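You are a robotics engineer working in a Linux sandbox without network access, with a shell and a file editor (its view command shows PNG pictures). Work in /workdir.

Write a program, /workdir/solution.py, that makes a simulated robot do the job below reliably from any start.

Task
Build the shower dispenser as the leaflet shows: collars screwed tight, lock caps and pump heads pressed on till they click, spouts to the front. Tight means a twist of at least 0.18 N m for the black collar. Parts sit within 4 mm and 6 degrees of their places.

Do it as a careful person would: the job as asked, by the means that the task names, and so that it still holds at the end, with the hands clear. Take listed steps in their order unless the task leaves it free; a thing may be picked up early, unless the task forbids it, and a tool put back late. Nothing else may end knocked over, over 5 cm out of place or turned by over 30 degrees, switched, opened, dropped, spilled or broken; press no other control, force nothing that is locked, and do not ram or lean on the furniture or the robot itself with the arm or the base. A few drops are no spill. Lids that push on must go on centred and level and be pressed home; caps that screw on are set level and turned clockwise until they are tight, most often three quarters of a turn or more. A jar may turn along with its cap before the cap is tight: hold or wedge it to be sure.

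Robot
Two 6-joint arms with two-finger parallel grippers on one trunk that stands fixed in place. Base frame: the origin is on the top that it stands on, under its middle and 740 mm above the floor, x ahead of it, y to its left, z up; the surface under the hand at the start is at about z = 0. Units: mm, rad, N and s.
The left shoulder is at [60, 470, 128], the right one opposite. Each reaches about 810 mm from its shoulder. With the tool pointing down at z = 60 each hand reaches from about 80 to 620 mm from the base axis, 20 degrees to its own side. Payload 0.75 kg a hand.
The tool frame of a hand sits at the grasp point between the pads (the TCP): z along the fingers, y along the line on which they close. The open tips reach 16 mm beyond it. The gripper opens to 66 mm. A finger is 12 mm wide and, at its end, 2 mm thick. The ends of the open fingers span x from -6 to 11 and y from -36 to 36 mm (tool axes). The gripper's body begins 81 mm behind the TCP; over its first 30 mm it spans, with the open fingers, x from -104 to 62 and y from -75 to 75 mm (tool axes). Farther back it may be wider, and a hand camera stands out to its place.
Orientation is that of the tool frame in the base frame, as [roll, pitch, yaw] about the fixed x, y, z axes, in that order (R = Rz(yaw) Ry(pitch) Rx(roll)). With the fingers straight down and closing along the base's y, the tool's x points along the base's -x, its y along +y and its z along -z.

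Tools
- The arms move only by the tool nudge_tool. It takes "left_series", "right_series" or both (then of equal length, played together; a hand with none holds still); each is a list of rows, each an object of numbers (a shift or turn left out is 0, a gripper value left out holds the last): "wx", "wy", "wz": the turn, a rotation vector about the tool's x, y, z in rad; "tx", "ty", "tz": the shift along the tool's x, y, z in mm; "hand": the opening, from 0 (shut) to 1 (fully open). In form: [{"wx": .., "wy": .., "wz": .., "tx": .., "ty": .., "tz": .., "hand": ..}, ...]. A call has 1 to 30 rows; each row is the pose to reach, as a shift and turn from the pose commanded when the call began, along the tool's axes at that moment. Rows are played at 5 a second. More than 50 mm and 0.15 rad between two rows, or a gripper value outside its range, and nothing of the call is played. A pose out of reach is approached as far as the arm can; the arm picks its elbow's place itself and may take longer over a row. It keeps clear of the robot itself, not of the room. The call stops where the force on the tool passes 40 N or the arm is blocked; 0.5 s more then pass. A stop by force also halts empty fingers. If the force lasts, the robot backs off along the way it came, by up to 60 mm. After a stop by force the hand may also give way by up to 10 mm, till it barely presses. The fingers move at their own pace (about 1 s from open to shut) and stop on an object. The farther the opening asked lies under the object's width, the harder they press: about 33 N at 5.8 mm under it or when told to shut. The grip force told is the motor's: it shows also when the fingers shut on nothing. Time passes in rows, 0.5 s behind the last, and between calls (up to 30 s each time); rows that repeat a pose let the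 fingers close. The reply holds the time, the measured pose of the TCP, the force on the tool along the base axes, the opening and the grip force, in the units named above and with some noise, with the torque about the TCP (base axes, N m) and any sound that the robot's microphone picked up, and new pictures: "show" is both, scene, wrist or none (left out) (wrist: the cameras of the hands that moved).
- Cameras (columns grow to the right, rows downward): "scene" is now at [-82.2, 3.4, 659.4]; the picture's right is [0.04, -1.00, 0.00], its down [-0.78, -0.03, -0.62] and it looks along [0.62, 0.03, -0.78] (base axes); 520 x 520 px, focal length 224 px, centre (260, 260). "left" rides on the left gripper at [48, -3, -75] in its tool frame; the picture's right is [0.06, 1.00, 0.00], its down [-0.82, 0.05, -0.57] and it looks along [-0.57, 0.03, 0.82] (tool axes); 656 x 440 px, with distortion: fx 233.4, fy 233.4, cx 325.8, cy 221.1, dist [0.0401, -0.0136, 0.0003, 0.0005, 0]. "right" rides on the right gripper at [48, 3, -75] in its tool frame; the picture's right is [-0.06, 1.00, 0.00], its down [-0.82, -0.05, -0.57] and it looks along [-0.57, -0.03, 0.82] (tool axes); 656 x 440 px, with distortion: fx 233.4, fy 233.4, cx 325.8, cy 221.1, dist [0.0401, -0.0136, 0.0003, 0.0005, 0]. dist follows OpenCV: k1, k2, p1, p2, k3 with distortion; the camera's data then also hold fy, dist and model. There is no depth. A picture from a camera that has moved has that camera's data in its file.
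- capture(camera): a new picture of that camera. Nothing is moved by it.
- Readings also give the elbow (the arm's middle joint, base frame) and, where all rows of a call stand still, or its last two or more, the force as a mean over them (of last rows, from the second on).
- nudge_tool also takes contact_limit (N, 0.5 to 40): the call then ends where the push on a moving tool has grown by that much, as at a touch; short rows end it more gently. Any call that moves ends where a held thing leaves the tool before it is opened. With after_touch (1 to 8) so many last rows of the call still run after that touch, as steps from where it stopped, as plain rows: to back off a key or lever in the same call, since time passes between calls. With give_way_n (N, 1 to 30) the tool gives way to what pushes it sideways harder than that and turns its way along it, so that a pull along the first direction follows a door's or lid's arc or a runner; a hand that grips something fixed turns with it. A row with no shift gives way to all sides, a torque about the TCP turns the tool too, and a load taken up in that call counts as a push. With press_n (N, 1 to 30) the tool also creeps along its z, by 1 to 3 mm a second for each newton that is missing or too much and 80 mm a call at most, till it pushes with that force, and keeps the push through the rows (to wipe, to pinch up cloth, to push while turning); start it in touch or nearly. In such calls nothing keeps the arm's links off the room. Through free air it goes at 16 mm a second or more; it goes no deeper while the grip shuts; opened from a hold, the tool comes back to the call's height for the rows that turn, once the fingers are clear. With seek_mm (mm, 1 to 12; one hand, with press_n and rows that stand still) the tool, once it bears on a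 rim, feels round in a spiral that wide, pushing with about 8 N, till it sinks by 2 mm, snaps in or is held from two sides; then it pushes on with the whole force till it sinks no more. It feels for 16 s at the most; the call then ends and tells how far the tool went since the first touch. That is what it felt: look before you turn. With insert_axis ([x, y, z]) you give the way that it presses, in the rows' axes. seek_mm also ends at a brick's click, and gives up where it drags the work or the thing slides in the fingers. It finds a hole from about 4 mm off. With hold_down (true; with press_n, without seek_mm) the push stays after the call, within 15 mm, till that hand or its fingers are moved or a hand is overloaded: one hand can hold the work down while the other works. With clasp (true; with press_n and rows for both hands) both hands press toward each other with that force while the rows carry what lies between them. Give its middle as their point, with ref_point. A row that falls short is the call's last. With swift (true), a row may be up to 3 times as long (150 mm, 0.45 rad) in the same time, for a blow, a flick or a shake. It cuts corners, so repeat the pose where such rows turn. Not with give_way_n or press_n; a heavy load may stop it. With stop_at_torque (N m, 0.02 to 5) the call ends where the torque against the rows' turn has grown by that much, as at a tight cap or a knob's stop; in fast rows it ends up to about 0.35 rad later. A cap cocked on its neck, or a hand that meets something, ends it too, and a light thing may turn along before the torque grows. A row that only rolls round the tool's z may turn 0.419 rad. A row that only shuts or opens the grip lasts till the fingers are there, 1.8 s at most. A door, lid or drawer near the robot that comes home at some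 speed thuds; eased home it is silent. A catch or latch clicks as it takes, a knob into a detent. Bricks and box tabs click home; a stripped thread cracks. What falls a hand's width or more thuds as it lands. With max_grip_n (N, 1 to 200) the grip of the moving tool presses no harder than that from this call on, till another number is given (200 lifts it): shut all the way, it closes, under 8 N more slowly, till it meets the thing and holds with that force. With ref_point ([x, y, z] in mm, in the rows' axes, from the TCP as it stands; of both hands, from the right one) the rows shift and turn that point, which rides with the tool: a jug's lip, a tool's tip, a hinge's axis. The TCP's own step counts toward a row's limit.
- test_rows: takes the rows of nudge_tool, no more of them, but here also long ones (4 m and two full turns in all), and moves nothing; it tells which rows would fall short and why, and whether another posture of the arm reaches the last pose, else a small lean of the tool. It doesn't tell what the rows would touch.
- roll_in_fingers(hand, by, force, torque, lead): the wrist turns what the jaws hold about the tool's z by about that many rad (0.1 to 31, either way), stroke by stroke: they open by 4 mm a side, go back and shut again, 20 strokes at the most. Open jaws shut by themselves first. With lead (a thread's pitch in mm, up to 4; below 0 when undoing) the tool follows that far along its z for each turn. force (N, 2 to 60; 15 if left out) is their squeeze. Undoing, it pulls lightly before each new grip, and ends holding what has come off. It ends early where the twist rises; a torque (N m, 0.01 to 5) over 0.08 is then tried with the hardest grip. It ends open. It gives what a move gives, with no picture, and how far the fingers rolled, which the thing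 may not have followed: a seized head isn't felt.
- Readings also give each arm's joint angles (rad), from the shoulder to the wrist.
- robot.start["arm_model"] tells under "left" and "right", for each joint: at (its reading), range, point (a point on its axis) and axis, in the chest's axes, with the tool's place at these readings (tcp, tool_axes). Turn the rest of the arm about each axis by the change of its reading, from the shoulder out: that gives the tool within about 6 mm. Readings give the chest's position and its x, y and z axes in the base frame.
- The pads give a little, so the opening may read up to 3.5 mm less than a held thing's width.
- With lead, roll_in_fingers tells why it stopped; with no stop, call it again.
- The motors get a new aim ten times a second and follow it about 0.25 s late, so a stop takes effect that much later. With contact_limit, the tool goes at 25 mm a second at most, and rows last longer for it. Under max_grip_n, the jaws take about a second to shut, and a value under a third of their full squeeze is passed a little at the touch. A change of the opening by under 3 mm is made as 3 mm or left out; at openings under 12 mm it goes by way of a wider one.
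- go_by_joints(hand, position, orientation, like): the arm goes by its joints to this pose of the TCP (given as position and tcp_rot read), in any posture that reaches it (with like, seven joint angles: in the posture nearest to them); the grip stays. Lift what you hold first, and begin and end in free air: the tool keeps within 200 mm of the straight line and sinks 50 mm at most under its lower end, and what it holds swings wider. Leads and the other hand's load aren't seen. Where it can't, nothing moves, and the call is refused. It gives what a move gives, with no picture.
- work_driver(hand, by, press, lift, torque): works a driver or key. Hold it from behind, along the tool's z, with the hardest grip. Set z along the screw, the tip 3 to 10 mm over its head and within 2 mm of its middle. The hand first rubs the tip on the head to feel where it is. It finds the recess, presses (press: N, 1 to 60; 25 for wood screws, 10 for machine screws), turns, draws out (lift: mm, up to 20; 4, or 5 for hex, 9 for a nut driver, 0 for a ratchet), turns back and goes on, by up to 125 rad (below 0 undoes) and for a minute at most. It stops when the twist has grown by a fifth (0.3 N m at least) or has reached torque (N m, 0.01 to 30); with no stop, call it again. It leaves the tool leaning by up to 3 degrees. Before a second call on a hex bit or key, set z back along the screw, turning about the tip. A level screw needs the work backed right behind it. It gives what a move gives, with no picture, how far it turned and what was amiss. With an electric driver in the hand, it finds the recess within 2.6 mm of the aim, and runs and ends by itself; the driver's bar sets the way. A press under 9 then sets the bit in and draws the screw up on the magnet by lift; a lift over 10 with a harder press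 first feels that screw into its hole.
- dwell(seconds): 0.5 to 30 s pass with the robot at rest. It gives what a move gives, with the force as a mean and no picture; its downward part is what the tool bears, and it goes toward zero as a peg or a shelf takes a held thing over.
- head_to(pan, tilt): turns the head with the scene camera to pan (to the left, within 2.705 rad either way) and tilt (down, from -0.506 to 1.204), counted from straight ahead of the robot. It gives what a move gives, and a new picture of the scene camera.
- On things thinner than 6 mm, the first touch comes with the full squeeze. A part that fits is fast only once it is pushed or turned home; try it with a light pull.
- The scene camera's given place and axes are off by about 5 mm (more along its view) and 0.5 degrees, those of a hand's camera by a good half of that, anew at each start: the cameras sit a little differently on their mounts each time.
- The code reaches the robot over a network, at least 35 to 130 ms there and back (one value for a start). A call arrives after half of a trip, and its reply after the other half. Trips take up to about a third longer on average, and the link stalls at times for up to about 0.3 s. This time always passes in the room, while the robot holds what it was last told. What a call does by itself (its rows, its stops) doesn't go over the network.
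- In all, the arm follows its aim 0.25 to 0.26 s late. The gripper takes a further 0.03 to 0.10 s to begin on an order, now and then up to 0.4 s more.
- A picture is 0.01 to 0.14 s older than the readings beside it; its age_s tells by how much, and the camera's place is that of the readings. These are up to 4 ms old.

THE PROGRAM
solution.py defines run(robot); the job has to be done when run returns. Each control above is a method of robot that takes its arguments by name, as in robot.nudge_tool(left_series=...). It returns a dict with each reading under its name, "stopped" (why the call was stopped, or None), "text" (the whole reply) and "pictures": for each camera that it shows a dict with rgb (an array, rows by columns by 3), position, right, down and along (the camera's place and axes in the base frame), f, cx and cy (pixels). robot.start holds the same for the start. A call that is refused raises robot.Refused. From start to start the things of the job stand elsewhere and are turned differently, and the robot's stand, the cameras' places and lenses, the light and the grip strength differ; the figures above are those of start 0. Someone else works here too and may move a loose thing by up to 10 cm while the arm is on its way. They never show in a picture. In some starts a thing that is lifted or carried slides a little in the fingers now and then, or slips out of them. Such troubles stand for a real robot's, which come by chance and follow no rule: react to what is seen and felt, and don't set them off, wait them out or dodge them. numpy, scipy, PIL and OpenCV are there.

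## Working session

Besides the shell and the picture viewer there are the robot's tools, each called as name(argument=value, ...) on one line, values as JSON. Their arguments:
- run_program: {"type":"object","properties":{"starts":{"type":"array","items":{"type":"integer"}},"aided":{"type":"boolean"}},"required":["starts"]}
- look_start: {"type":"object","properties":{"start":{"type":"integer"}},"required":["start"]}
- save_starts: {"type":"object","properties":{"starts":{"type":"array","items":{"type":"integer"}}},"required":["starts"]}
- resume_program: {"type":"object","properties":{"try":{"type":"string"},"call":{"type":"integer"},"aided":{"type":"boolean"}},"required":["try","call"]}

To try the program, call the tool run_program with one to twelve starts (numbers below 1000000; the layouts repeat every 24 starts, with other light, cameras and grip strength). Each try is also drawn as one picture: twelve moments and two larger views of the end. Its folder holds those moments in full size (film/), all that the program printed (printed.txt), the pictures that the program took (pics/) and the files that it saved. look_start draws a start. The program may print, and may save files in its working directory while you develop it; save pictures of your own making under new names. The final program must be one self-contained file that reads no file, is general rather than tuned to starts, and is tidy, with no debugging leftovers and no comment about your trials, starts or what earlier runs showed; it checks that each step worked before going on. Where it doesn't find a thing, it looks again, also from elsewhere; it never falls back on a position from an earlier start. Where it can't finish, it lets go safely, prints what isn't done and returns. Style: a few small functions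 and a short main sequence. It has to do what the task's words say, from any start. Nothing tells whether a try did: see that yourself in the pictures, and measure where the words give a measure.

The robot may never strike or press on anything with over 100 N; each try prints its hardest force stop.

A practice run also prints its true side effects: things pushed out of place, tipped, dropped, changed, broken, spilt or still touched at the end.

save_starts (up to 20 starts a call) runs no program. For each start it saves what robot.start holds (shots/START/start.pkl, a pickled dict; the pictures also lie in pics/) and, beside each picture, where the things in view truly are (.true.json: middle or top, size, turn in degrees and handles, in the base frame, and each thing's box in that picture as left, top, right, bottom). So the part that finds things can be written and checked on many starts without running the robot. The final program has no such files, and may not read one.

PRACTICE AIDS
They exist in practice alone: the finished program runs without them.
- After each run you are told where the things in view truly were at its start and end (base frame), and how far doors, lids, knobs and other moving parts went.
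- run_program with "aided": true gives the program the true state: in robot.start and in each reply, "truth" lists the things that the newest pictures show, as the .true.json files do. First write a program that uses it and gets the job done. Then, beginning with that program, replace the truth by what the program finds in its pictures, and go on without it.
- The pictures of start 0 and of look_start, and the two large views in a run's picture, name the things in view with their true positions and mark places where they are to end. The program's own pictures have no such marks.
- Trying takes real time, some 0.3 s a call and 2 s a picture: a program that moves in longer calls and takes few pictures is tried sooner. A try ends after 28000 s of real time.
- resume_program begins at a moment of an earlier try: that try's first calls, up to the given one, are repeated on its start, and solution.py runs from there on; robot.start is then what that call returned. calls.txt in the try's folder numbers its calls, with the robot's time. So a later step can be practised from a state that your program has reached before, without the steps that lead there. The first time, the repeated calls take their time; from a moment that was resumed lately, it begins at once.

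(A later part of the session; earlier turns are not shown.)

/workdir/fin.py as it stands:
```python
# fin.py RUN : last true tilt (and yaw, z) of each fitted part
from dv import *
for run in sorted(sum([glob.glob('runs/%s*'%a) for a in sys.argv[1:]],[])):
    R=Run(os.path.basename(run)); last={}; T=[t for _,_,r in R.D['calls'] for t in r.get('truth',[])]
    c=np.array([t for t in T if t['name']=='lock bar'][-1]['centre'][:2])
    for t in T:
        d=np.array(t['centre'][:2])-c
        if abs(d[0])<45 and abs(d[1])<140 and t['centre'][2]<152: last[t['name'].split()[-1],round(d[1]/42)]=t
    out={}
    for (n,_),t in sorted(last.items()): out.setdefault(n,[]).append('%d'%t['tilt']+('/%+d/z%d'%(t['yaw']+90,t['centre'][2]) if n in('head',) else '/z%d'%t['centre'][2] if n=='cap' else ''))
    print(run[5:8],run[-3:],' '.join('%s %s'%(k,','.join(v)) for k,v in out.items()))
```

```bash
cd /workdir && cat src/h_job.py
```

```text
# ---------------------------------------------------------------- handling parts

ATTEMPTS = 8
GAP = 4.5           # over a rim, at which a part is lined up
PAST = 1.8          # under a rim, at which a part has surely passed it
ASKEW = 0.075       # the most that a spout may be turned from the front
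SCREWED = 6.0       # how far a collar sinks as it is screwed on
TIGHT = 300.0       # N mm at the roll joint, whose friction takes up to 80 of them


def choose(bench, part, goal, tried):
    """A plan that takes a part to the goal, or else to a spot on the table from which the next grip can."""
    grips, spots = [part.kind] + HEAD_FETCHES * (part.kind is HEAD), bench.free_spots()
    ways = [(part.kind, goal), *((kind, upright(x, y)) for kind in grips for x, y in spots)]
    for (kind, place), sure in itertools.product(ways, (False, True)):
        plan = best_plan(bench.arms, kind, part, place, bench.solids(part, sure), tried)
        if plan:
            return plan
    raise Missing(f"no hand can get at the {part.kind.name}")


def take(bench, part, goal):
    """Looks at a part till its pose is sure, grips it in a way that suits the goal, and lifts it; gives the plan."""
    tried = part.tried
    for _ in range(6):
        plan, before = choose(bench, part, goal, tried), part.pose
        arm, kind = plan.arm, plan.kind
        part.tried = *tried, (arm, before @ plan.grip)
        bench.park(but=arm)
        bench.travel(arm, bench.hover(arm, before @ plan.grip))
        bench.watch(arm, lambda view: bench.locate(view, part))
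        change, tool = gap(before, part.pose), part.pose @ plan.grip
        if (norm(change[:3]) < 8 and norm(change[3:]) < 0.15
                and crowding(arm, tool, kind.opening, bench.solids(part, sure=True)) < np.inf and arm.permits(tool)):
            break
    else:
        raise Trouble(f"the {kind.name} does not keep still")
    reach_for(arm, kind, tool)
    arm.grip(0)
    if not kind.width - 4.5 < arm.width < kind.width + 2:
        raise Trouble(f"the fingers did not close on the {kind.name}")
    if kind.stand and part.pose[2, 3] > kind.rest / 2:
        bench.stands[kind] = placed(kind.stand, part.pose)
    part.source = part.pose
    arm.load, arm.held = part, inv(arm.pose) @ part.pose
    arm.held[1, 3] -= apply(arm.held, kind.tips)[1]
    arm.go(arm.plumb(arm.pose, kind.lift))
    if not in_hand(arm, arm.look(), bench.solids(part)):
        arm.follow(arm.plumb(arm.pose, -kind.lift), free=False)
        let_go(bench, arm, part)
        raise Trouble(f"the {kind.name} does not lie in the fingers as it should")
    return plan


def reach_for(arm, kind, tool):
    """From above a part, lowers the opened fingers around it."""
    above = raised(tool, kind.top - kind.tips[2] + 3)
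    arm.grip(kind.opening)
    arm.go(arm.path(arm.pose, above, 10))
    arm.settle(above, (0, 0, 10), within=0.7, turn=0.02)
    arm.go(arm.plumb(above, tool[2, 3] - above[2, 3], 5))
    arm.settle(tool, (0, 0, 10), within=0.5, turn=0.02, tries=2)


def let_go(bench, arm, part):
    """Eases off, opens the fingers and rises clear of a part."""
    arm.load, kind = None, part.kind
    arm.follow([arm.joints] * 2, free=False)
    arm.grip(max(kind.width, arm.width + 1) + 2 * kind.room)
    arm.go(arm.plumb(arm.pose, -arm.over(bench.hover(arm, arm.pose))))
    arm.regain()
    arm.grip(OPEN)


def in_hand(arm, view, hiders):
    """Updates the pose of the held part, which may have slid between the pads; tells whether the view shows it.

    A pump head's outline is too faint to tell its height and lean by, so these are left as the grip gave them.
    """
    part, across, axis = arm.load, arm.pose[:3, 1], arm.load.pose[:3, 2]
    pivot = frame(apply(arm.pose, (2, 0, 9)), Rotation.from_matrix(np.c_[np.cross(across, axis), across, axis]).as_rotvec())
    spin = 0.04 if part.kind.period and len(part.kind.headings) > 2 else 0.003
    spreads = np.array([(1.2, 0.25, 1.2, 0.003, 0.01, spin), (3, 0.25, 3, 0.003, 0.05, 2 * spin)])
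    if part.kind is HEAD:
        spreads[:, 2:5] = 0.1, 0.001, 0.001
    near, far = (Fit(view, part.solids, pivot, spread, hiders, view.paint(part.kind)) for spread in spreads)
    fit = far if far.match > near.match + 0.08 else near
    if fit.match < min(0.35, part.kind.match - 0.08):
        return False
    part.pose = fit.move @ part.pose
    arm.held = inv(arm.pose) @ part.pose
    return True


def line_up(bench, arm, host, offset, height, bias):
    """Brings the held part to a height over its place, going by the hand's view; gives the tool's pose at that place."""
    part = arm.load

    def place(view):
        in_hand(arm, view, [solid for thing in bench.built for solid in thing.solids])
        return bench.seat(view, part, host, offset) if host else offset

    for _ in range(4):
        goal = upright(*bias) @ bench.watch(arm, place)
        above = upright(*(-GAP * arm.arc(arm.held[:3, 3])[:2]), height) @ goal
        miss = gap(part.pose, above)
        arm.settle(above @ inv(arm.held), arm.held[:3, 3], within=0.4, turn=0.008)
        if norm(miss[:2]) < 1.2 and abs(miss[2]) < 3 and norm(miss[3:]) < 0.03:
            break
    return goal @ inv(arm.held)


def lower(arm, tool, rim, floor, radius):
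    """Feels past a rim and sinks on toward a floor, both being heights over the tool pose; gives the height reached."""
    arm.sounds = ""
    free = arm.swirl(arm.over(tool) - rim + 5, radius) and arm.over(tool) < rim - PAST
    while free and arm.over(tool) > floor + 1.5 and "snap" not in arm.sounds:
        heights = np.linspace(arm.over(tool), max(arm.over(tool) - 6, floor), 5)
        free = arm.follow([arm.joints_for(raised(tool, h)) for h in heights[1:]], 2 * (heights[-1] < 3), free=False)
        free = free and arm.over(tool) < heights[0] - 1
    return arm.over(tool)


def press(arm, tool):
    """Bears down harder and harder till the part clicks, or else slides up between the fingers."""
    start = arm.over(tool)
    for push in (6, 10, 13, 16, 19, 23):
        if "snap" not in arm.sounds and arm.over(tool) > -2.5 and push <= arm.load.kind.push:
            arm.follow([arm.joints_for(raised(tool, arm.over(tool) - 1))] * 3, push, free=False)
    if "snap" not in arm.sounds:
        arm.held = inv(arm.pose) @ raised(arm.load.pose, max(start - arm.over(tool) - 2, 0))


def pass_rim(bench, arm, host, offset, rim, floor):
    """Lowers the held part past a rim; tells whether it got down to the floor, both being heights over its place.

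    Where it catches, it is lifted and tried again in another way. The camera judges distance worst, so a touch
    that comes too early or too late shifts the next try along the line of sight. A pump head is first set on
    the rim on purpose for that; as a vain push may tilt it in the fingers unseen, it gets no try after one.
    """
    kind, error = arm.load.kind, 0.0
    for nudge in kind.nudges:
        sight = (arm.pose @ arm.mount)[:3, 3] - arm.load.pose[:3, 3]
        bias = sight * error / sight[2] + apply(upright(0, 0, 0, np.arctan2(sight[1], sight[0])), (*nudge[:2], 0))
        tool = line_up(bench, arm, host, offset, rim + GAP, bias)
        left = lower(arm, tool, rim, floor, nudge[2])
        pressed = kind.push and left < rim - PAST and nudge is not PROBE
        if pressed:
            press(arm, tool)
        if "snap" in arm.sounds if kind.push else left < max(floor, 0) + kind.slack:
            return True
        if nudge is PROBE or 1.5 < abs(left - rim) < 6:
            error += np.clip(left - rim, -6, 6)
        arm.follow(arm.plumb(arm.pose, rim + GAP + 3 - arm.over(tool)), free=False)
        arm.regain()
        if pressed and kind is HEAD:
            break
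    return False


def keep_straight(bench, arm, goal):
    """Pulls the pump head in the fingers off again if it has clicked on with its spout askew."""
    arm.follow([arm.joints] * 2, free=False)
    view, head = arm.look(), arm.load
    with suppress(Trouble):
        goal = bench.register(view) @ goal
    if in_hand(arm, view, bench.solids(head)) and abs(yaw_of(inv(goal) @ head.pose)) > ASKEW:
        arm.follow(arm.plumb(arm.pose, head.kind.lift), -8, free=False)
        arm.regain()
        raise Trouble("a spout does not point to the front")


def put(bench, arm, host, offset):
    """Sets the held part into its place at an offset from the host, or with no host back into its stand, and lets go."""
    part, kind = arm.load, arm.load.kind
    stages = kind.stages if host else ((0, kind.stages[0][1]),)
    bench.travel(arm, raised(host.pose @ offset if host else offset, kind.lift) @ inv(arm.held))
    for (x, rim), floor in zip(stages, [*(rim + GAP for _, rim in stages[1:]), kind.floor]):
        if not pass_rim(bench, arm, host, offset @ upright(x, 0), rim, floor):
            arm.go(arm.plumb(arm.pose, stages[0][1] - rim + 5))
            raise Trouble(f"the {kind.name} does not go into its place")
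    if kind is HEAD:
        keep_straight(bench, arm, host.pose @ offset)
    part.pose = host.pose @ offset if host else offset
    let_go(bench, arm, part)


def set_down(bench, arm, pose):
    """Stands the held part on the table and lets go."""
    part = arm.load
    bench.travel(arm, raised(pose, 14) @ inv(arm.held))
    lower(arm, line_up(bench, arm, None, pose, 4 + GAP, np.zeros(3)), 4, -2, 0)
    part.pose = pose
    let_go(bench, arm, part)


def inspect(bench, arm, part, seated=True):
    """Checks and updates the pose of a part on the dispenser by the hand's view; gives the move to where it shows.

    A seated part has to show upright and at its proper height.
    """
    kind = part.kind
    spread = 1, 1, *((0.05, 1e-4, 1e-4) if seated else (3.2, 0.01, 0.01)), 0.04 if kind.period else 1e-4

    def check(view):
        move = bench.register(view)
        view.pose, view.hiders = inv(move) @ view.pose, placed(view.hiders, inv(move))
        fit = Fit(view, part.solids, part.pose, spread, bench.solids(part), view.paint(kind))
        if fit.match < 0.33 or fit.fill < 0.3:
            raise Trouble(f"the {kind.name} is not seen in its place")
        part.pose = fit.move @ part.pose
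        return move

    return bench.watch(arm, check)


def turn_down(arm, tool):
    """Turns the collar between the fingers clockwise, stroke by stroke, till it resists; gives the angle that it took.

    The hand bears on it lightly and sinks with it, but no lower than the tool pose.
    """
    turned = 0.0

    def roll_to(angle, bearing):
        joints = arm.joints_for(raised(tool, max(arm.over(tool), 0) - bearing))
        rolls = np.linspace(arm.joints[5], angle, 2 + int(abs(angle - arm.joints[5]) / 0.11))[1:]
        if not arm.follow([np.r_[joints[:5], roll] for roll in rolls], 3 * bearing, free=False):
            raise Trouble(f"the {arm.side} hand was stopped while turning a collar")
        return STIFFNESS[5] * (arm.aim[5] - arm.joints[5])

    for _ in range(6):
        arm.grip(COLLAR.opening)
        roll_to(-2.3, False)
        arm.grip(0)
        torque = 0.0
        while arm.joints[5] < 2.3 and arm.width > COLLAR.width - 2.5:
            before = arm.joints[5]
            torque = roll_to(before + (0.22 if torque < 0.6 * TIGHT else 0.1), True)
            turned += arm.joints[5] - before
            if torque > TIGHT:
                return turned
    raise Trouble("a collar does not get tight")


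def screw(bench, collar, level):
    """Screws a collar that sits on its neck tight, which brings it down to the level."""
    plan = best_plan(bench.arms, replace(COLLAR, tilts=(0,), stages=((0, 8),)), collar, collar.pose, bench.solids(collar))
    if plan is None:
        raise Trouble("no hand can turn a collar")
    arm = plan.arm
    bench.park(but=arm)
    bench.travel(arm, bench.hover(arm, raised(collar.pose @ plan.grip, 15)))
    tool = inspect(bench, arm, collar, seated=False) @ upright(*collar.pose[:3, 3], yaw_of(collar.pose)) @ plan.grip
    reach_for(arm, COLLAR, tool)
    turn_down(arm, raised(tool, level - collar.pose[2, 3]))
    let_go(bench, arm, collar)
    collar.pose = upright(*collar.pose[:2, 3], level)
    inspect(bench, arm, collar, seated=False)
    if collar.pose[2, 3] > level + 3:
        raise Trouble("a collar sticks before it is down")
    collar.pose = upright(*collar.pose[:2, 3], level)
    inspect(bench, arm, collar)
    bottle, pump, _ = collar.stack
    bottle.pose[:2, 3] = pump.pose[:2, 3] = collar.pose[:2, 3]
    inspect(bench, arm, pump)


def recover(bench, part):
    """After a mishap, puts back what a hand still holds, and brings the hands clear."""
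    for arm in bench.arms:
        if arm.load and arm.width < part.kind.width - 6:
            arm.load = None
            fell_back = norm(gap(part.source, part.pose)[:2]) < 10
            part.pose = part.source if fell_back else upright(*part.pose[:2, 3], 0, yaw_of(part.pose))
        if arm.load and part.kind.rest and part.source[2, 3] > part.kind.rest / 2:
            with suppress(Trouble):
                put(bench, arm, None, part.source)
        if arm.load:
            set_down(bench, arm, upright(*(bench.free_spots()[0] if part.kind.rest else part.source[:2, 3]), 0, yaw_of(part.source)))
        if arm.width < OPEN - 3:
            let_go(bench, arm, part)
        arm.regain()


def move_part(bench, part, host, offset):
    """Takes a part to its place, or else to a spot on the way there; tells which it was."""
    goal = host.pose @ offset
    plan = take(bench, part, goal)
    if plan.goal is not goal:
        set_down(bench, plan.arm, plan.goal @ plan.spin)
        return False
    put(bench, plan.arm, host, offset @ plan.spin)
    inspect(bench, plan.arm, part, seated=part.kind is not COLLAR)
    return True


def install(bench, kind, host, offset):
    """Puts a part of the kind in its place at an offset from the host, trying anew after a mishap."""
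    goal, trouble, bench.mistaken = host.pose @ offset, f"the {kind.name} is not found", []
    for _ in range(ATTEMPTS):
        parts = [thing for thing in bench.loose if thing.kind is kind]
        if not parts:
            bench.survey()
            continue
        part = min(parts, key=lambda thing: norm(gap(thing.pose, goal)[:2]))
        try:
            if move_part(bench, part, host, offset):
                bench.fasten(part, host)
                return part
        except Missing as mishap:
            trouble = mishap
            bench.forget(part)
            bench.survey()
        except Trouble as mishap:
            trouble = mishap
            recover(bench, part)
    raise Trouble(trouble)


def tighten(bench, collar, level):
    """Screws a collar tight, trying anew after a mishap."""
    for _ in range(3):
        try:
            return screw(bench, collar, level)
        except Trouble as mishap:
            trouble = mishap
            recover(bench, collar)
    raise Trouble(f"a collar is not tight: {trouble}")


def build(bench):
    base = bench.find_base()
    bench.survey()
    for arm in reversed(bench.arms):
        bench.calibrate(arm)
    bottles = [install(bench, BOTTLES[colour], base, upright(0, y, 6)) for colour, y in reversed(POCKETS.items())]
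    for colour, y in POCKETS.items():
        install(bench, PLATES[colour], base, upright(-34.4, y, 6))
    install(bench, BAR, base, upright(0, 0, 87.7))
    for y in POSTS:
        install(bench, CAP, base, upright(0, y, 95.7))
    pumps = [install(bench, PUMP, bottle, upright(0, 0, 106)) for bottle in reversed(bottles)]
    for pump in pumps:
        tighten(bench, install(bench, COLLAR, pump, upright(0, 0, -6)), pump.pose[2, 3] - 6 - SCREWED)
    for pump in pumps:
        install(bench, HEAD, pump, upright(0, 0, 24, yaw_of(base.pose) - yaw_of(pump.pose)))


def run(robot):
    bench = Bench(robot)
    try:
        build(bench)
    except (Trouble, robot.Refused) as mishap:
        left = Counter(LAID_OUT) - Counter([RACK, LEAFLET, *(thing.kind for thing in bench.built)])
        print(f"Not done: {mishap}. Still to be fitted:", ", ".join(f"{count} x {kind.name}" for kind, count in left.items()) or "nothing")
    try:
        for part in [arm.load for arm in bench.arms if arm.load]:
            recover(bench, part)
        bench.park()
    except (Trouble, robot.Refused) as mishap:
        print(f"The hands are not parked: {mishap}.")
```

run_program(starts=[72,86,76,87,93,88,82,75], aided=true)

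```text
start 72: the program ran to its end; ended at 2418 s after 1129 calls; force stops 0; side effects: none; picture: runs/022_start72/film.png
truly, at the start (base frame, mm): green dispenser bottle middle [473.0, 272.0, 53.0], turned -88.0 degrees; green name plate middle [319.0, 238.0, 22.0], turned -90.0 degrees; dip tube pump middle [434.0, -244.0, 71.0], turned -90.0 degrees; orange dispenser bottle middle [445.0, -16.0, 53.0], turned -125.0 degrees; orange name plate middle [319.0, 362.0, 22.0], turned -90.0 degrees; dip tube pump middle [434.0, -300.0, 71.0], turned -90.0 degrees; purple dispenser bottle middle [465.0, 151.0, 53.0], turned -81.0 degrees; purple name plate middle [319.0, 300.0, 22.0], turned -90.0 degrees; dip tube pump middle [434.0, -356.0, 71.0], turned -90.0 degrees; lock bar middle [239.0, 291.0, 16.0], turned -92.0 degrees; black collar middle [349.0, -251.0, 9.0], turned -113.0 degrees; pump head middle [147.0, -109.0, 11.0], turned -54.0 degrees; black collar middle [343.0, -326.0, 9.0], turned -87.0 degrees; pump head middle [162.0, -169.0, 11.0], turned -74.0 degrees; black collar middle [331.0, -413.0, 9.0], turned -141.0 degrees; pump head middle [127.0, -353.0, 11.0], turned -145.0 degrees
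truly, at the end (base frame, mm): green dispenser bottle middle [334.0, 81.0, 59.0], turned -90.0 degrees; green name plate middle [300.0, 80.0, 24.0], turned -90.0 degrees; orange dispenser bottle middle [333.0, 0.0, 59.0], turned -90.0 degrees; orange name plate middle [300.0, 0.0, 24.0], turned -89.0 degrees; purple dispenser bottle middle [334.0, -80.0, 59.0], turned -92.0 degrees; purple name plate middle [299.0, -80.0, 24.0], turned -90.0 degrees; dip tube pump middle [334.0, -80.0, 82.0], turned -45.0 degrees; lock bar middle [334.0, 0.0, 91.0], turned -90.0 degrees; black collar middle [334.0, 81.0, 109.0], turned -99.0 degrees; pump head middle [323.0, 80.0, 146.0], turned -91.0 degrees; black collar middle [333.0, 0.0, 109.0], turned -69.0 degrees; pump head middle [322.0, -1.0, 146.0], turned -89.0 degrees; black collar middle [334.0, -80.0, 109.0], turned -90.0 degrees; pump head middle [185.0, 1.0, 11.0], turned -95.0 degrees; red lock cap middle [334.0, 128.0, 104.0], turned -23.0 degrees; red lock cap middle [334.0, -128.0, 104.0], turned -53.0 degrees
GIVEUP no hand can get at the pump head

start 86: the program ran to its end; ended at 1857 s after 1103 calls; force stops 0; side effects: none; picture: runs/022_start86/film.png
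truly, at the start (base frame, mm): green dispenser bottle middle [414.0, 217.0, 53.0], turned 91.0 degrees; green name plate middle [319.0, 88.0, 22.0], turned -90.0 degrees; dip tube pump middle [434.0, -394.0, 71.0], turned -90.0 degrees; orange dispenser bottle middle [544.0, 220.0, 53.0], turned -134.0 degrees; orange name plate middle [319.0, 212.0, 22.0], turned -90.0 degrees; dip tube pump middle [434.0, -450.0, 71.0], turned -90.0 degrees; purple dispenser bottle middle [491.0, -7.0, 53.0], turned -2.0 degrees; purple name plate middle [319.0, 150.0, 22.0], turned -90.0 degrees; dip tube pump middle [434.0, -506.0, 71.0], turned -90.0 degrees; lock bar middle [239.0, 140.0, 16.0], turned -90.0 degrees; black collar middle [345.0, -347.0, 9.0], turned 49.0 degrees; pump head middle [261.0, -349.0, 11.0], turned 106.0 degrees; black collar middle [330.0, -439.0, 9.0], turned -78.0 degrees; pump head middle [163.0, -384.0, 11.0], turned 20.0 degrees; black collar middle [334.0, -557.0, 9.0], turned -67.0 degrees; pump head middle [249.0, -416.0, 11.0], turned -98.0 degrees
truly, at the end (base frame, mm): green dispenser bottle middle [334.0, -70.0, 59.0], turned 90.0 degrees; green name plate middle [300.0, -70.0, 24.0], turned -91.0 degrees; orange dispenser bottle middle [334.0, -149.0, 59.0], turned 180.0 degrees; orange name plate middle [300.0, -150.0, 24.0], turned -89.0 degrees; purple dispenser bottle middle [334.0, -230.0, 59.0], turned -1.0 degrees; purple name plate middle [300.0, -230.0, 24.0], turned -89.0 degrees; lock bar middle [333.0, -150.0, 91.0], turned -90.0 degrees; black collar middle [334.0, -70.0, 109.0], turned 35.0 degrees; pump head middle [323.0, -70.0, 147.0], turned -91.0 degrees; black collar middle [334.0, -149.0, 109.0], turned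 -44.0 degrees; pump head middle [324.0, -230.0, 146.0], turned -89.0 degrees; black collar middle [334.0, -230.0, 109.0], turned -5.0 degrees; pump head middle [323.0, -150.0, 147.0], turned -89.0 degrees; red lock cap middle [334.0, -22.0, 104.0], turned -89.0 degrees; red lock cap middle [334.0, -278.0, 104.0], turned -128.0 degrees

start 76: the program ran to its end; ended at 1845 s after 1108 calls; force stops 0; side effects: none; picture: runs/022_start76/film.png
truly, at the start (base frame, mm): green dispenser bottle middle [151.0, -8.0, 53.0], turned 54.0 degrees; green name plate middle [319.0, 88.0, 22.0], turned -90.0 degrees; dip tube pump middle [434.0, -394.0, 71.0], turned -90.0 degrees; orange dispenser bottle middle [455.0, -75.0, 53.0], turned -62.0 degrees; orange name plate middle [319.0, 212.0, 22.0], turned -90.0 degrees; dip tube pump middle [434.0, -450.0, 71.0], turned -90.0 degrees; purple dispenser bottle middle [390.0, 108.0, 53.0], turned -115.0 degrees; purple name plate middle [319.0, 150.0, 22.0], turned -90.0 degrees; dip tube pump middle [434.0, -506.0, 71.0], turned -90.0 degrees; lock bar middle [239.0, 140.0, 16.0], turned -90.0 degrees; black collar middle [361.0, -350.0, 9.0], turned -92.0 degrees; pump head middle [267.0, -402.0, 11.0], turned -90.0 degrees; black collar middle [340.0, -453.0, 9.0], turned -89.0 degrees; pump head middle [150.0, -369.0, 11.0], turned -124.0 degrees; black collar middle [311.0, -524.0, 9.0], turned -88.0 degrees; pump head middle [292.0, -459.0, 11.0], turned 0.0 degrees
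truly, at the end (base frame, mm): green dispenser bottle middle [334.0, -70.0, 59.0], turned -1.0 degrees; green name plate middle [300.0, -70.0, 24.0], turned -90.0 degrees; orange dispenser bottle middle [334.0, -150.0, 59.0], turned -91.0 degrees; orange name plate middle [300.0, -150.0, 24.0], turned -89.0 degrees; purple dispenser bottle middle [334.0, -230.0, 59.0], turned -91.0 degrees; purple name plate middle [300.0, -229.0, 24.0], turned -89.0 degrees; lock bar middle [334.0, -150.0, 91.0], turned -90.0 degrees; black collar middle [334.0, -70.0, 109.0], turned -104.0 degrees; pump head middle [323.0, -70.0, 147.0], turned -90.0 degrees; black collar middle [334.0, -150.0, 109.0], turned -69.0 degrees; pump head middle [323.0, -149.0, 148.0], turned -89.0 degrees; black collar middle [334.0, -230.0, 109.0], turned -38.0 degrees; pump head middle [323.0, -230.0, 147.0], turned -91.0 degrees; red lock cap middle [334.0, -22.0, 104.0], turned -38.0 degrees; red lock cap middle [334.0, -278.0, 104.0], turned 41.0 degrees

start 87: the program ran to its end; ended at 2108 s after 1216 calls; force stops 0; side effects: none; picture: runs/022_start87/film.png
truly, at the start (base frame, mm): green dispenser bottle middle [480.0, 250.0, 53.0], turned 66.0 degrees; green name plate middle [319.0, 288.0, 22.0], turned -90.0 degrees; dip tube pump middle [434.0, -194.0, 71.0], turned -90.0 degrees; orange dispenser bottle middle [397.0, 512.0, 53.0], turned 76.0 degrees; orange name plate middle [319.0, 412.0, 22.0], turned -90.0 degrees; dip tube pump middle [434.0, -250.0, 71.0], turned -90.0 degrees; purple dispenser bottle middle [415.0, 391.0, 53.0], turned 162.0 degrees; purple name plate middle [319.0, 350.0, 22.0], turned -90.0 degrees; dip tube pump middle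 [434.0, -306.0, 71.0], turned -90.0 degrees; lock bar middle [239.0, 340.0, 16.0], turned -90.0 degrees; black collar middle [319.0, -193.0, 9.0], turned -108.0 degrees; pump head middle [137.0, -103.0, 11.0], turned -119.0 degrees; black collar middle [454.0, -129.0, 9.0], turned -87.0 degrees; pump head middle [351.0, -289.0, 11.0], turned -116.0 degrees; black collar middle [188.0, -242.0, 9.0], turned -10.0 degrees; pump head middle [155.0, -330.0, 11.0], turned -123.0 degrees
truly, at the end (base frame, mm): green dispenser bottle middle [333.0, 130.0, 59.0], turned 0.0 degrees; green name plate middle [300.0, 130.0, 24.0], turned -90.0 degrees; dip tube pump middle [333.0, 130.0, 82.0], turned -46.0 degrees; orange dispenser bottle middle [333.0, 49.0, 59.0], turned 0.0 degrees; orange name plate middle [299.0, 49.0, 24.0], turned -90.0 degrees; dip tube pump middle [333.0, 49.0, 82.0], turned -73.0 degrees; purple dispenser bottle middle [333.0, -29.0, 59.0], turned 90.0 degrees; purple name plate middle [299.0, -30.0, 24.0], turned -90.0 degrees; dip tube pump middle [333.0, -28.0, 82.0], turned -60.0 degrees; lock bar middle [334.0, 50.0, 91.0], turned -90.0 degrees; black collar middle [333.0, 49.0, 109.0], turned -120.0 degrees; pump head middle [323.0, 130.0, 147.0], turned -90.0 degrees; black collar middle [333.0, 130.0, 109.0], turned 49.0 degrees; pump head middle [322.0, 49.0, 147.0], turned -90.0 degrees; black collar middle [333.0, -29.0, 109.0], turned -23.0 degrees; pump head middle [323.0, -28.0, 147.0], turned -90.0 degrees

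start 93: the program ran to its end; ended at 1955 s after 1131 calls; force stops 0; side effects: none; picture: runs/022_start93/film.png
truly, at the start (base frame, mm): green dispenser bottle middle [240.0, 57.0, 53.0], turned 84.0 degrees; green name plate middle [319.0, 288.0, 22.0], turned -90.0 degrees; dip tube pump middle [434.0, -194.0, 71.0], turned -90.0 degrees; orange dispenser bottle middle [389.0, 245.0, 53.0], turned 6.0 degrees; orange name plate middle [319.0, 412.0, 22.0], turned -90.0 degrees; dip tube pump middle [434.0, -250.0, 71.0], turned -90.0 degrees; purple dispenser bottle middle [480.0, 396.0, 53.0], turned 146.0 degrees; purple name plate middle [319.0, 350.0, 22.0], turned -90.0 degrees; dip tube pump middle [434.0, -306.0, 71.0], turned -90.0 degrees; lock bar middle [239.0, 340.0, 16.0], turned -90.0 degrees; black collar middle [323.0, -207.0, 9.0], turned -97.0 degrees; pump head middle [186.0, -99.0, 11.0], turned -71.0 degrees; black collar middle [349.0, -262.0, 9.0], turned -99.0 degrees; pump head middle [244.0, -224.0, 11.0], turned -122.0 degrees; black collar middle [314.0, -335.0, 9.0], turned -117.0 degrees; pump head middle [136.0, -318.0, 11.0], turned 88.0 degrees
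truly, at the end (base frame, mm): green dispenser bottle middle [334.0, 129.0, 59.0], turned 90.0 degrees; green name plate middle [300.0, 130.0, 24.0], turned -90.0 degrees; dip tube pump middle [333.0, 130.0, 82.0], turned -63.0 degrees; orange dispenser bottle middle [334.0, 50.0, 59.0], turned 0.0 degrees; orange name plate middle [300.0, 49.0, 24.0], turned -90.0 degrees; dip tube pump middle [333.0, 50.0, 82.0], turned -60.0 degrees; purple dispenser bottle middle [334.0, -30.0, 59.0], turned 89.0 degrees; purple name plate middle [299.0, -30.0, 24.0], turned -89.0 degrees; dip tube pump middle [333.0, -30.0, 82.0], turned -101.0 degrees; lock bar middle [333.0, 50.0, 91.0], turned -90.0 degrees; black collar middle [334.0, 129.0, 109.0], turned -65.0 degrees; pump head middle [323.0, 130.0, 146.0], turned -89.0 degrees; black collar middle [334.0, 50.0, 109.0], turned -79.0 degrees; pump head middle [323.0, 50.0, 146.0], turned -89.0 degrees; black collar middle [334.0, -30.0, 109.0], turned -93.0 degrees; pump head middle [323.0, -30.0, 146.0], turned -90.0 degrees

start 88: the program ran to its end; ended at 2600 s after 1491 calls; force stops 0; side effects: none; picture: runs/022_start88/film.png
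truly, at the start (base frame, mm): green dispenser bottle middle [441.0, 230.0, 53.0], turned 79.0 degrees; green name plate middle [319.0, 188.0, 22.0], turned -90.0 degrees; dip tube pump middle [434.0, -294.0, 71.0], turned -90.0 degrees; orange dispenser bottle middle [211.0, -27.0, 53.0], turned 95.0 degrees; orange name plate middle [319.0, 312.0, 22.0], turned -90.0 degrees; dip tube pump middle [434.0, -350.0, 71.0], turned -90.0 degrees; purple dispenser bottle middle [505.0, 367.0, 53.0], turned 166.0 degrees; purple name plate middle [319.0, 250.0, 22.0], turned -90.0 degrees; dip tube pump middle [434.0, -406.0, 71.0], turned -90.0 degrees; lock bar middle [239.0, 240.0, 16.0], turned -90.0 degrees; black collar middle [314.0, -281.0, 9.0], turned -96.0 degrees; pump head middle [132.0, -251.0, 11.0], turned -43.0 degrees; black collar middle [368.0, -348.0, 9.0], turned -86.0 degrees; pump head middle [131.0, -352.0, 11.0], turned -91.0 degrees; black collar middle [355.0, -420.0, 9.0], turned -113.0 degrees; pump head middle [197.0, -368.0, 11.0], turned -65.0 degrees
truly, at the end (base frame, mm): green dispenser bottle middle [334.0, 30.0, 59.0], turned 90.0 degrees; green name plate middle [300.0, 30.0, 24.0], turned -90.0 degrees; orange dispenser bottle middle [334.0, -49.0, 59.0], turned 90.0 degrees; orange name plate middle [300.0, -51.0, 24.0], turned -90.0 degrees; purple dispenser bottle middle [334.0, -130.0, 59.0], turned 89.0 degrees; purple name plate middle [300.0, -130.0, 24.0], turned -90.0 degrees; lock bar middle [334.0, -50.0, 91.0], turned -90.0 degrees; black collar middle [334.0, 30.0, 109.0], turned -66.0 degrees; pump head middle [319.0, 32.0, 144.0], turned -94.0 degrees; black collar middle [334.0, -49.0, 109.0], turned -50.0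 degrees; pump head middle [324.0, -50.0, 146.0], turned -90.0 degrees; black collar middle [334.0, -130.0, 109.0], turned -82.0 degrees; pump head middle [323.0, -130.0, 147.0], turned -90.0 degrees; red lock cap middle [334.0, -178.0, 104.0], turned -136.0 degrees; red lock cap middle [334.0, 78.0, 104.0], turned 55.0 degrees

start 82: the program ran to its end; ended at 1974 s after 1137 calls; force stops 0; side effects: none; picture: runs/022_start82/film.png
truly, at the start (base frame, mm): green dispenser bottle middle [480.0, 370.0, 53.0], turned 90.0 degrees; green name plate middle [319.0, 138.0, 22.0], turned -90.0 degrees; dip tube pump middle [434.0, -344.0, 71.0], turned -90.0 degrees; orange dispenser bottle middle [188.0, -11.0, 53.0], turned 91.0 degrees; orange name plate middle [319.0, 262.0, 22.0], turned -90.0 degrees; dip tube pump middle [434.0, -400.0, 71.0], turned -90.0 degrees; purple dispenser bottle middle [438.0, 273.0, 53.0], turned 22.0 degrees; purple name plate middle [319.0, 200.0, 22.0], turned -90.0 degrees; dip tube pump middle [434.0, -456.0, 71.0], turned -90.0 degrees; lock bar middle [239.0, 190.0, 16.0], turned -90.0 degrees; black collar middle [320.0, -359.0, 9.0], turned -58.0 degrees; pump head middle [124.0, -246.0, 11.0], turned -93.0 degrees; black collar middle [377.0, -365.0, 9.0], turned -96.0 degrees; pump head middle [330.0, -289.0, 11.0], turned -101.0 degrees; black collar middle [341.0, -440.0, 9.0], turned -117.0 degrees; pump head middle [210.0, -404.0, 11.0], turned -75.0 degrees
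truly, at the end (base frame, mm): green dispenser bottle middle [333.0, -21.0, 59.0], turned 0.0 degrees; green name plate middle [299.0, -20.0, 24.0], turned -91.0 degrees; dip tube pump middle [334.0, -21.0, 82.0], turned -46.0 degrees; orange dispenser bottle middle [334.0, -99.0, 59.0], turned 90.0 degrees; orange name plate middle [299.0, -100.0, 24.0], turned -90.0 degrees; dip tube pump middle [334.0, -100.0, 82.0], turned -46.0 degrees; purple dispenser bottle middle [334.0, -180.0, 59.0], turned -91.0 degrees; purple name plate middle [300.0, -180.0, 24.0], turned -89.0 degrees; dip tube pump middle [334.0, -180.0, 82.0], turned -50.0 degrees; lock bar middle [333.0, -100.0, 91.0], turned -90.0 degrees; black collar middle [333.0, -21.0, 109.0], turned -38.0 degrees; pump head middle [323.0, -100.0, 147.0], turned -89.0 degrees; black collar middle [334.0, -99.0, 109.0], turned -62.0 degrees; pump head middle [323.0, -20.0, 146.0], turned -90.0 degrees; black collar middle [334.0, -180.0, 109.0], turned -103.0 degrees; pump head middle [323.0, -180.0, 147.0], turned -90.0 degrees

start 75: the program ran to its end; ended at 1888 s after 1058 calls; force stops 0; side effects: none; picture: runs/022_start75/film.png
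truly, at the start (base frame, mm): green dispenser bottle middle [417.0, 379.0, 53.0], turned 19.0 degrees; green name plate middle [319.0, 288.0, 22.0], turned -90.0 degrees; dip tube pump middle [434.0, -194.0, 71.0], turned -90.0 degrees; orange dispenser bottle middle [443.0, 114.0, 53.0], turned -132.0 degrees; orange name plate middle [319.0, 412.0, 22.0], turned -90.0 degrees; dip tube pump middle [434.0, -250.0, 71.0], turned -90.0 degrees; purple dispenser bottle middle [398.0, 485.0, 53.0], turned 142.0 degrees; purple name plate middle [319.0, 350.0, 22.0], turned -90.0 degrees; dip tube pump middle [434.0, -306.0, 71.0], turned -90.0 degrees; lock bar middle [239.0, 340.0, 16.0], turned -90.0 degrees; black collar middle [486.0, -153.0, 9.0], turned 4.0 degrees; pump head middle [151.0, -83.0, 11.0], turned -85.0 degrees; black collar middle [324.0, -189.0, 9.0], turned -96.0 degrees; pump head middle [213.0, -199.0, 11.0], turned -127.0 degrees; black collar middle [340.0, -308.0, 9.0], turned -119.0 degrees; pump head middle [148.0, -314.0, 11.0], turned -78.0 degrees
truly, at the end (base frame, mm): green dispenser bottle middle [333.0, 130.0, 59.0], turned 0.0 degrees; green name plate middle [300.0, 129.0, 24.0], turned -91.0 degrees; dip tube pump middle [333.0, 130.0, 82.0], turned -73.0 degrees; orange dispenser bottle middle [333.0, 51.0, 59.0], turned 180.0 degrees; orange name plate middle [300.0, 50.0, 24.0], turned -90.0 degrees; dip tube pump middle [333.0, 51.0, 82.0], turned -75.0 degrees; purple dispenser bottle middle [334.0, -30.0, 59.0], turned 90.0 degrees; purple name plate middle [299.0, -30.0, 24.0], turned -90.0 degrees; dip tube pump middle [333.0, -29.0, 82.0], turned -60.0 degrees; lock bar middle [333.0, 50.0, 91.0], turned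 -90.0 degrees; black collar middle [333.0, 51.0, 109.0], turned -100.0 degrees; pump head middle [323.0, 130.0, 147.0], turned -91.0 degrees; black collar middle [333.0, 130.0, 109.0], turned -121.0 degrees; pump head middle [323.0, 51.0, 147.0], turned -90.0 degrees; black collar middle [334.0, -30.0, 109.0], turned -100.0 degrees; pump head middle [323.0, -29.0, 147.0], turned -89.0 degrees
```

```bash
cd /workdir && export OMP_NUM_THREADS=1 OPENBLAS_NUM_THREADS=1; for s in 72 86 76 87 93 88 82 75; do echo "== $s"; ./lg 022_start$s "TROUBLE|STOP|REACH|pop|thud|GIVEUP|Trace" 0 99999 14 150; done; python3 fin.py 022
```

```text
== 72
[1023 0] TAKE TROUBLE no hand can get at the pump head
[1023 0] MOVE_PART TROUBLE no hand can get at the pump head
[1029 1894] LOCATE TROUBLE the pump head is not where it was seen
[1031 1899] LOCATE TROUBLE the pump head is not where it was seen
[1042 1979] LOCATE TROUBLE the pump head is not where it was seen
[1057 2119] TAKE TROUBLE the pump head does not keep still
[1057 2119] MOVE_PART TROUBLE the pump head does not keep still
[1067 2213] TAKE TROUBLE no hand can get at the pump head
[1067 2213] MOVE_PART TROUBLE no hand can get at the pump head
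[1076 0] TAKE TROUBLE no hand can get at the pump head
[1076 0] MOVE_PART TROUBLE no hand can get at the pump head
[1077 2301] TAKE TROUBLE no hand can get at the pump head
[1077 2301] MOVE_PART TROUBLE no hand can get at the pump head
[1127 2407] GIVEUP no hand can get at the pump head
== 86
[342 698] REGISTER TROUBLE the dispenser is not seen where it should be
[350 709] REGISTER TROUBLE the dispenser is not seen where it should be
== 76
== 87
== 93
== 88
[333 622] TAKE TROUBLE no hand can get at the orange name plate
[333 622] MOVE_PART TROUBLE no hand can get at the orange name plate
[339 654] LOCATE TROUBLE the orange name plate is not where it was seen
[341 658] LOCATE TROUBLE the orange name plate is not where it was seen
[344 664] LOCATE TROUBLE the orange name plate is not where it was seen
[346 667] LOCATE TROUBLE the orange name plate is not where it was seen
[346 667] TAKE TROUBLE the orange name plate is not where it was seen
[346 667] MOVE_PART TROUBLE the orange name plate is not where it was seen
[1213 2147] PUT TROUBLE the pump head does not go into its place
[1213 2147] MOVE_PART TROUBLE the pump head does not go into its place
[1373 2359] HEARD pop
[1446 2481] LOCATE TROUBLE the pump head is not where it was seen
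[1449 2491] TAKE TROUBLE no hand can get at the pump head
[1449 2491] MOVE_PART TROUBLE no hand can get at the pump head
== 82
== 75
022 t72 bar 0 bottle 0,0,0 cap 0/z104,0/z104 collar 0,0,0 head 1/+1/z146,0/-1/z146 plate 0,0,0 pump 0,0,0
022 t75 bar 0 bottle 0,0,0 collar 0,0,0 head 1/+1/z147,2/+0/z147,1/-1/z147 plate 0,0,0 pump 0,0,0
022 t76 bar 0 bottle 0,0,0 collar 0,0,0 head 0/-1/z147,1/+1/z148,1/+0/z147 plate 0,0,0 pump 0,0,0
022 t82 bar 0 bottle 0,0,0 collar 0,0,0 head 1/+0/z147,2/+1/z147,0/+0/z146 plate 0,0,0 pump 0,0,0
022 t86 bar 0 bottle 0,0,0 collar 0,0,0 head 0/+1/z146,0/+1/z147,2/-1/z147 plate 0,0,0 pump 0,0,0
022 t87 bar 0 bottle 0,0,0 collar 0,0,0 head 1/+0/z147,1/+0/z147,3/+0/z147 plate 0,0,0 pump 0,0,0
022 t88 bar 0 bottle 0,0,0 cap 0/z104,0/z104 collar 0,0,0 head 1/+0/z147,1/+0/z146,41/-4/z144 plate 0,0,0 pump 0,0,0
022 t93 bar 0 bottle 0,0,0 collar 0,0,0 head 0/+0/z146,0/+1/z146,0/+1/z146 plate 0,0,0 pump 0,0,0
```

```bash
cd /workdir && ./lg 022_start72 "TAKE|PLAN|CHOOSE|SET_DOWN|SURVEY|LOCATE|FOUND|PUT|TROUBLE" 940 1130 70 200
```

```text
[959 1752] LOCATE pump head (175.8 -163.0 0.0 | 0.0 0.0 16.5) [(419, 0.66), (420, 0.47), (421, 0.66)]
[965 1763] TAKE pump head right tilt 12 cost 1.4 w 19.6
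[1023 0] TAKE TROUBLE no hand can get at the pump head
[1023 0] MOVE_PART TROUBLE no hand can get at the pump head
[1026 1867] SURVEY base 339 1; pump rack 441 -299; leaflet 567 -18; pump head 55 -22;
[1029 1894] LOCATE TROUBLE the pump head is not where it was seen
[1031 1899] LOCATE TROUBLE the pump head is not where it was seen
[1034 1906] LOCATE pump head (39.8 34.0 -0.0 | 0.0 0.0 -82.5) [(452, 0.56), (453, 0.41), (454, 0.42)]
[1037 1941] LOCATE pump head (50.3 16.4 0.0 | 0.0 0.0 99.0) [(455, 0.46), (456, 0.47), (457, 0.58)]
[1042 1979] LOCATE TROUBLE the pump head is not where it was seen
[1044 1984] LOCATE pump head (37.6 -40.2 -0.0 | 0.0 0.0 84.0) [(462, 0.57), (463, 0.54)]
[1047 2024] LOCATE pump head (49.7 -20.1 -0.0 | 0.0 0.0 -147.0) [(464, 0.51), (465, 0.5), (466, 0.44)]
[1052 2077] LOCATE pump head (45.9 -18.1 0.0 | 0.0 0.0 58.5) [(467, 0.5), (468, 0.45), (469, 0.46)]
[1057 2119] LOCATE pump head (48.5 -8.8 0.0 | 0.0 0.0 174.0) [(470, 0.45), (471, 0.54), (472, 0.46)]
[1057 2119] TAKE TROUBLE the pump head does not keep still
[1057 2119] MOVE_PART TROUBLE the pump head does not keep still
[1062 2171] LOCATE pump head (51.3 -6.6 0.0 | 0.0 0.0 58.5) [(473, 0.4), (474, 0.4), (475, 0.58), (476, 0.56)]
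[1067 2213] LOCATE pump head (40.0 -0.9 0.0 | 0.0 0.0 87.0) [(477, 0.51), (478, 0.58)]
[1067 2213] TAKE TROUBLE no hand can get at the pump head
[1067 2213] MOVE_PART TROUBLE no hand can get at the pump head
[1070 2255] SURVEY base 339 1; pump rack 441 -299; leaflet 567 -18; pump head 36 356;
[1076 0] TAKE TROUBLE no hand can get at the pump head
[1076 0] MOVE_PART TROUBLE no hand can get at the pump head
[1077 2301] SURVEY base 339 1; pump rack 441 -299; leaflet 567 -18; pump head 43 -359;
[1077 2301] TAKE TROUBLE no hand can get at the pump head
[1077 2301] MOVE_PART TROUBLE no hand can get at the pump head
[1078 2333] SURVEY base 339 1; pump rack 441 -299; leaflet 567 -18; pump head 136 -366;
[1084 2346] LOCATE pump head (137.9 -360.9 -0.0 | 0.0 0.0 -54.0) [(482, 0.72), (483, 0.53), (484, 0.54), (485, 0.68)]
[1101 2367] LOCATE pump head (138.0 -361.6 -0.0 | 0.0 0.0 -52.5) [(486, 0.52), (487, 0.72), (488, 0.66), (489, 0.66)]
[1110 2380] TAKE pump head right-relay-long tilt 12 cost 0.5 w 39.9
[1127 2407] SET_DOWN 
```

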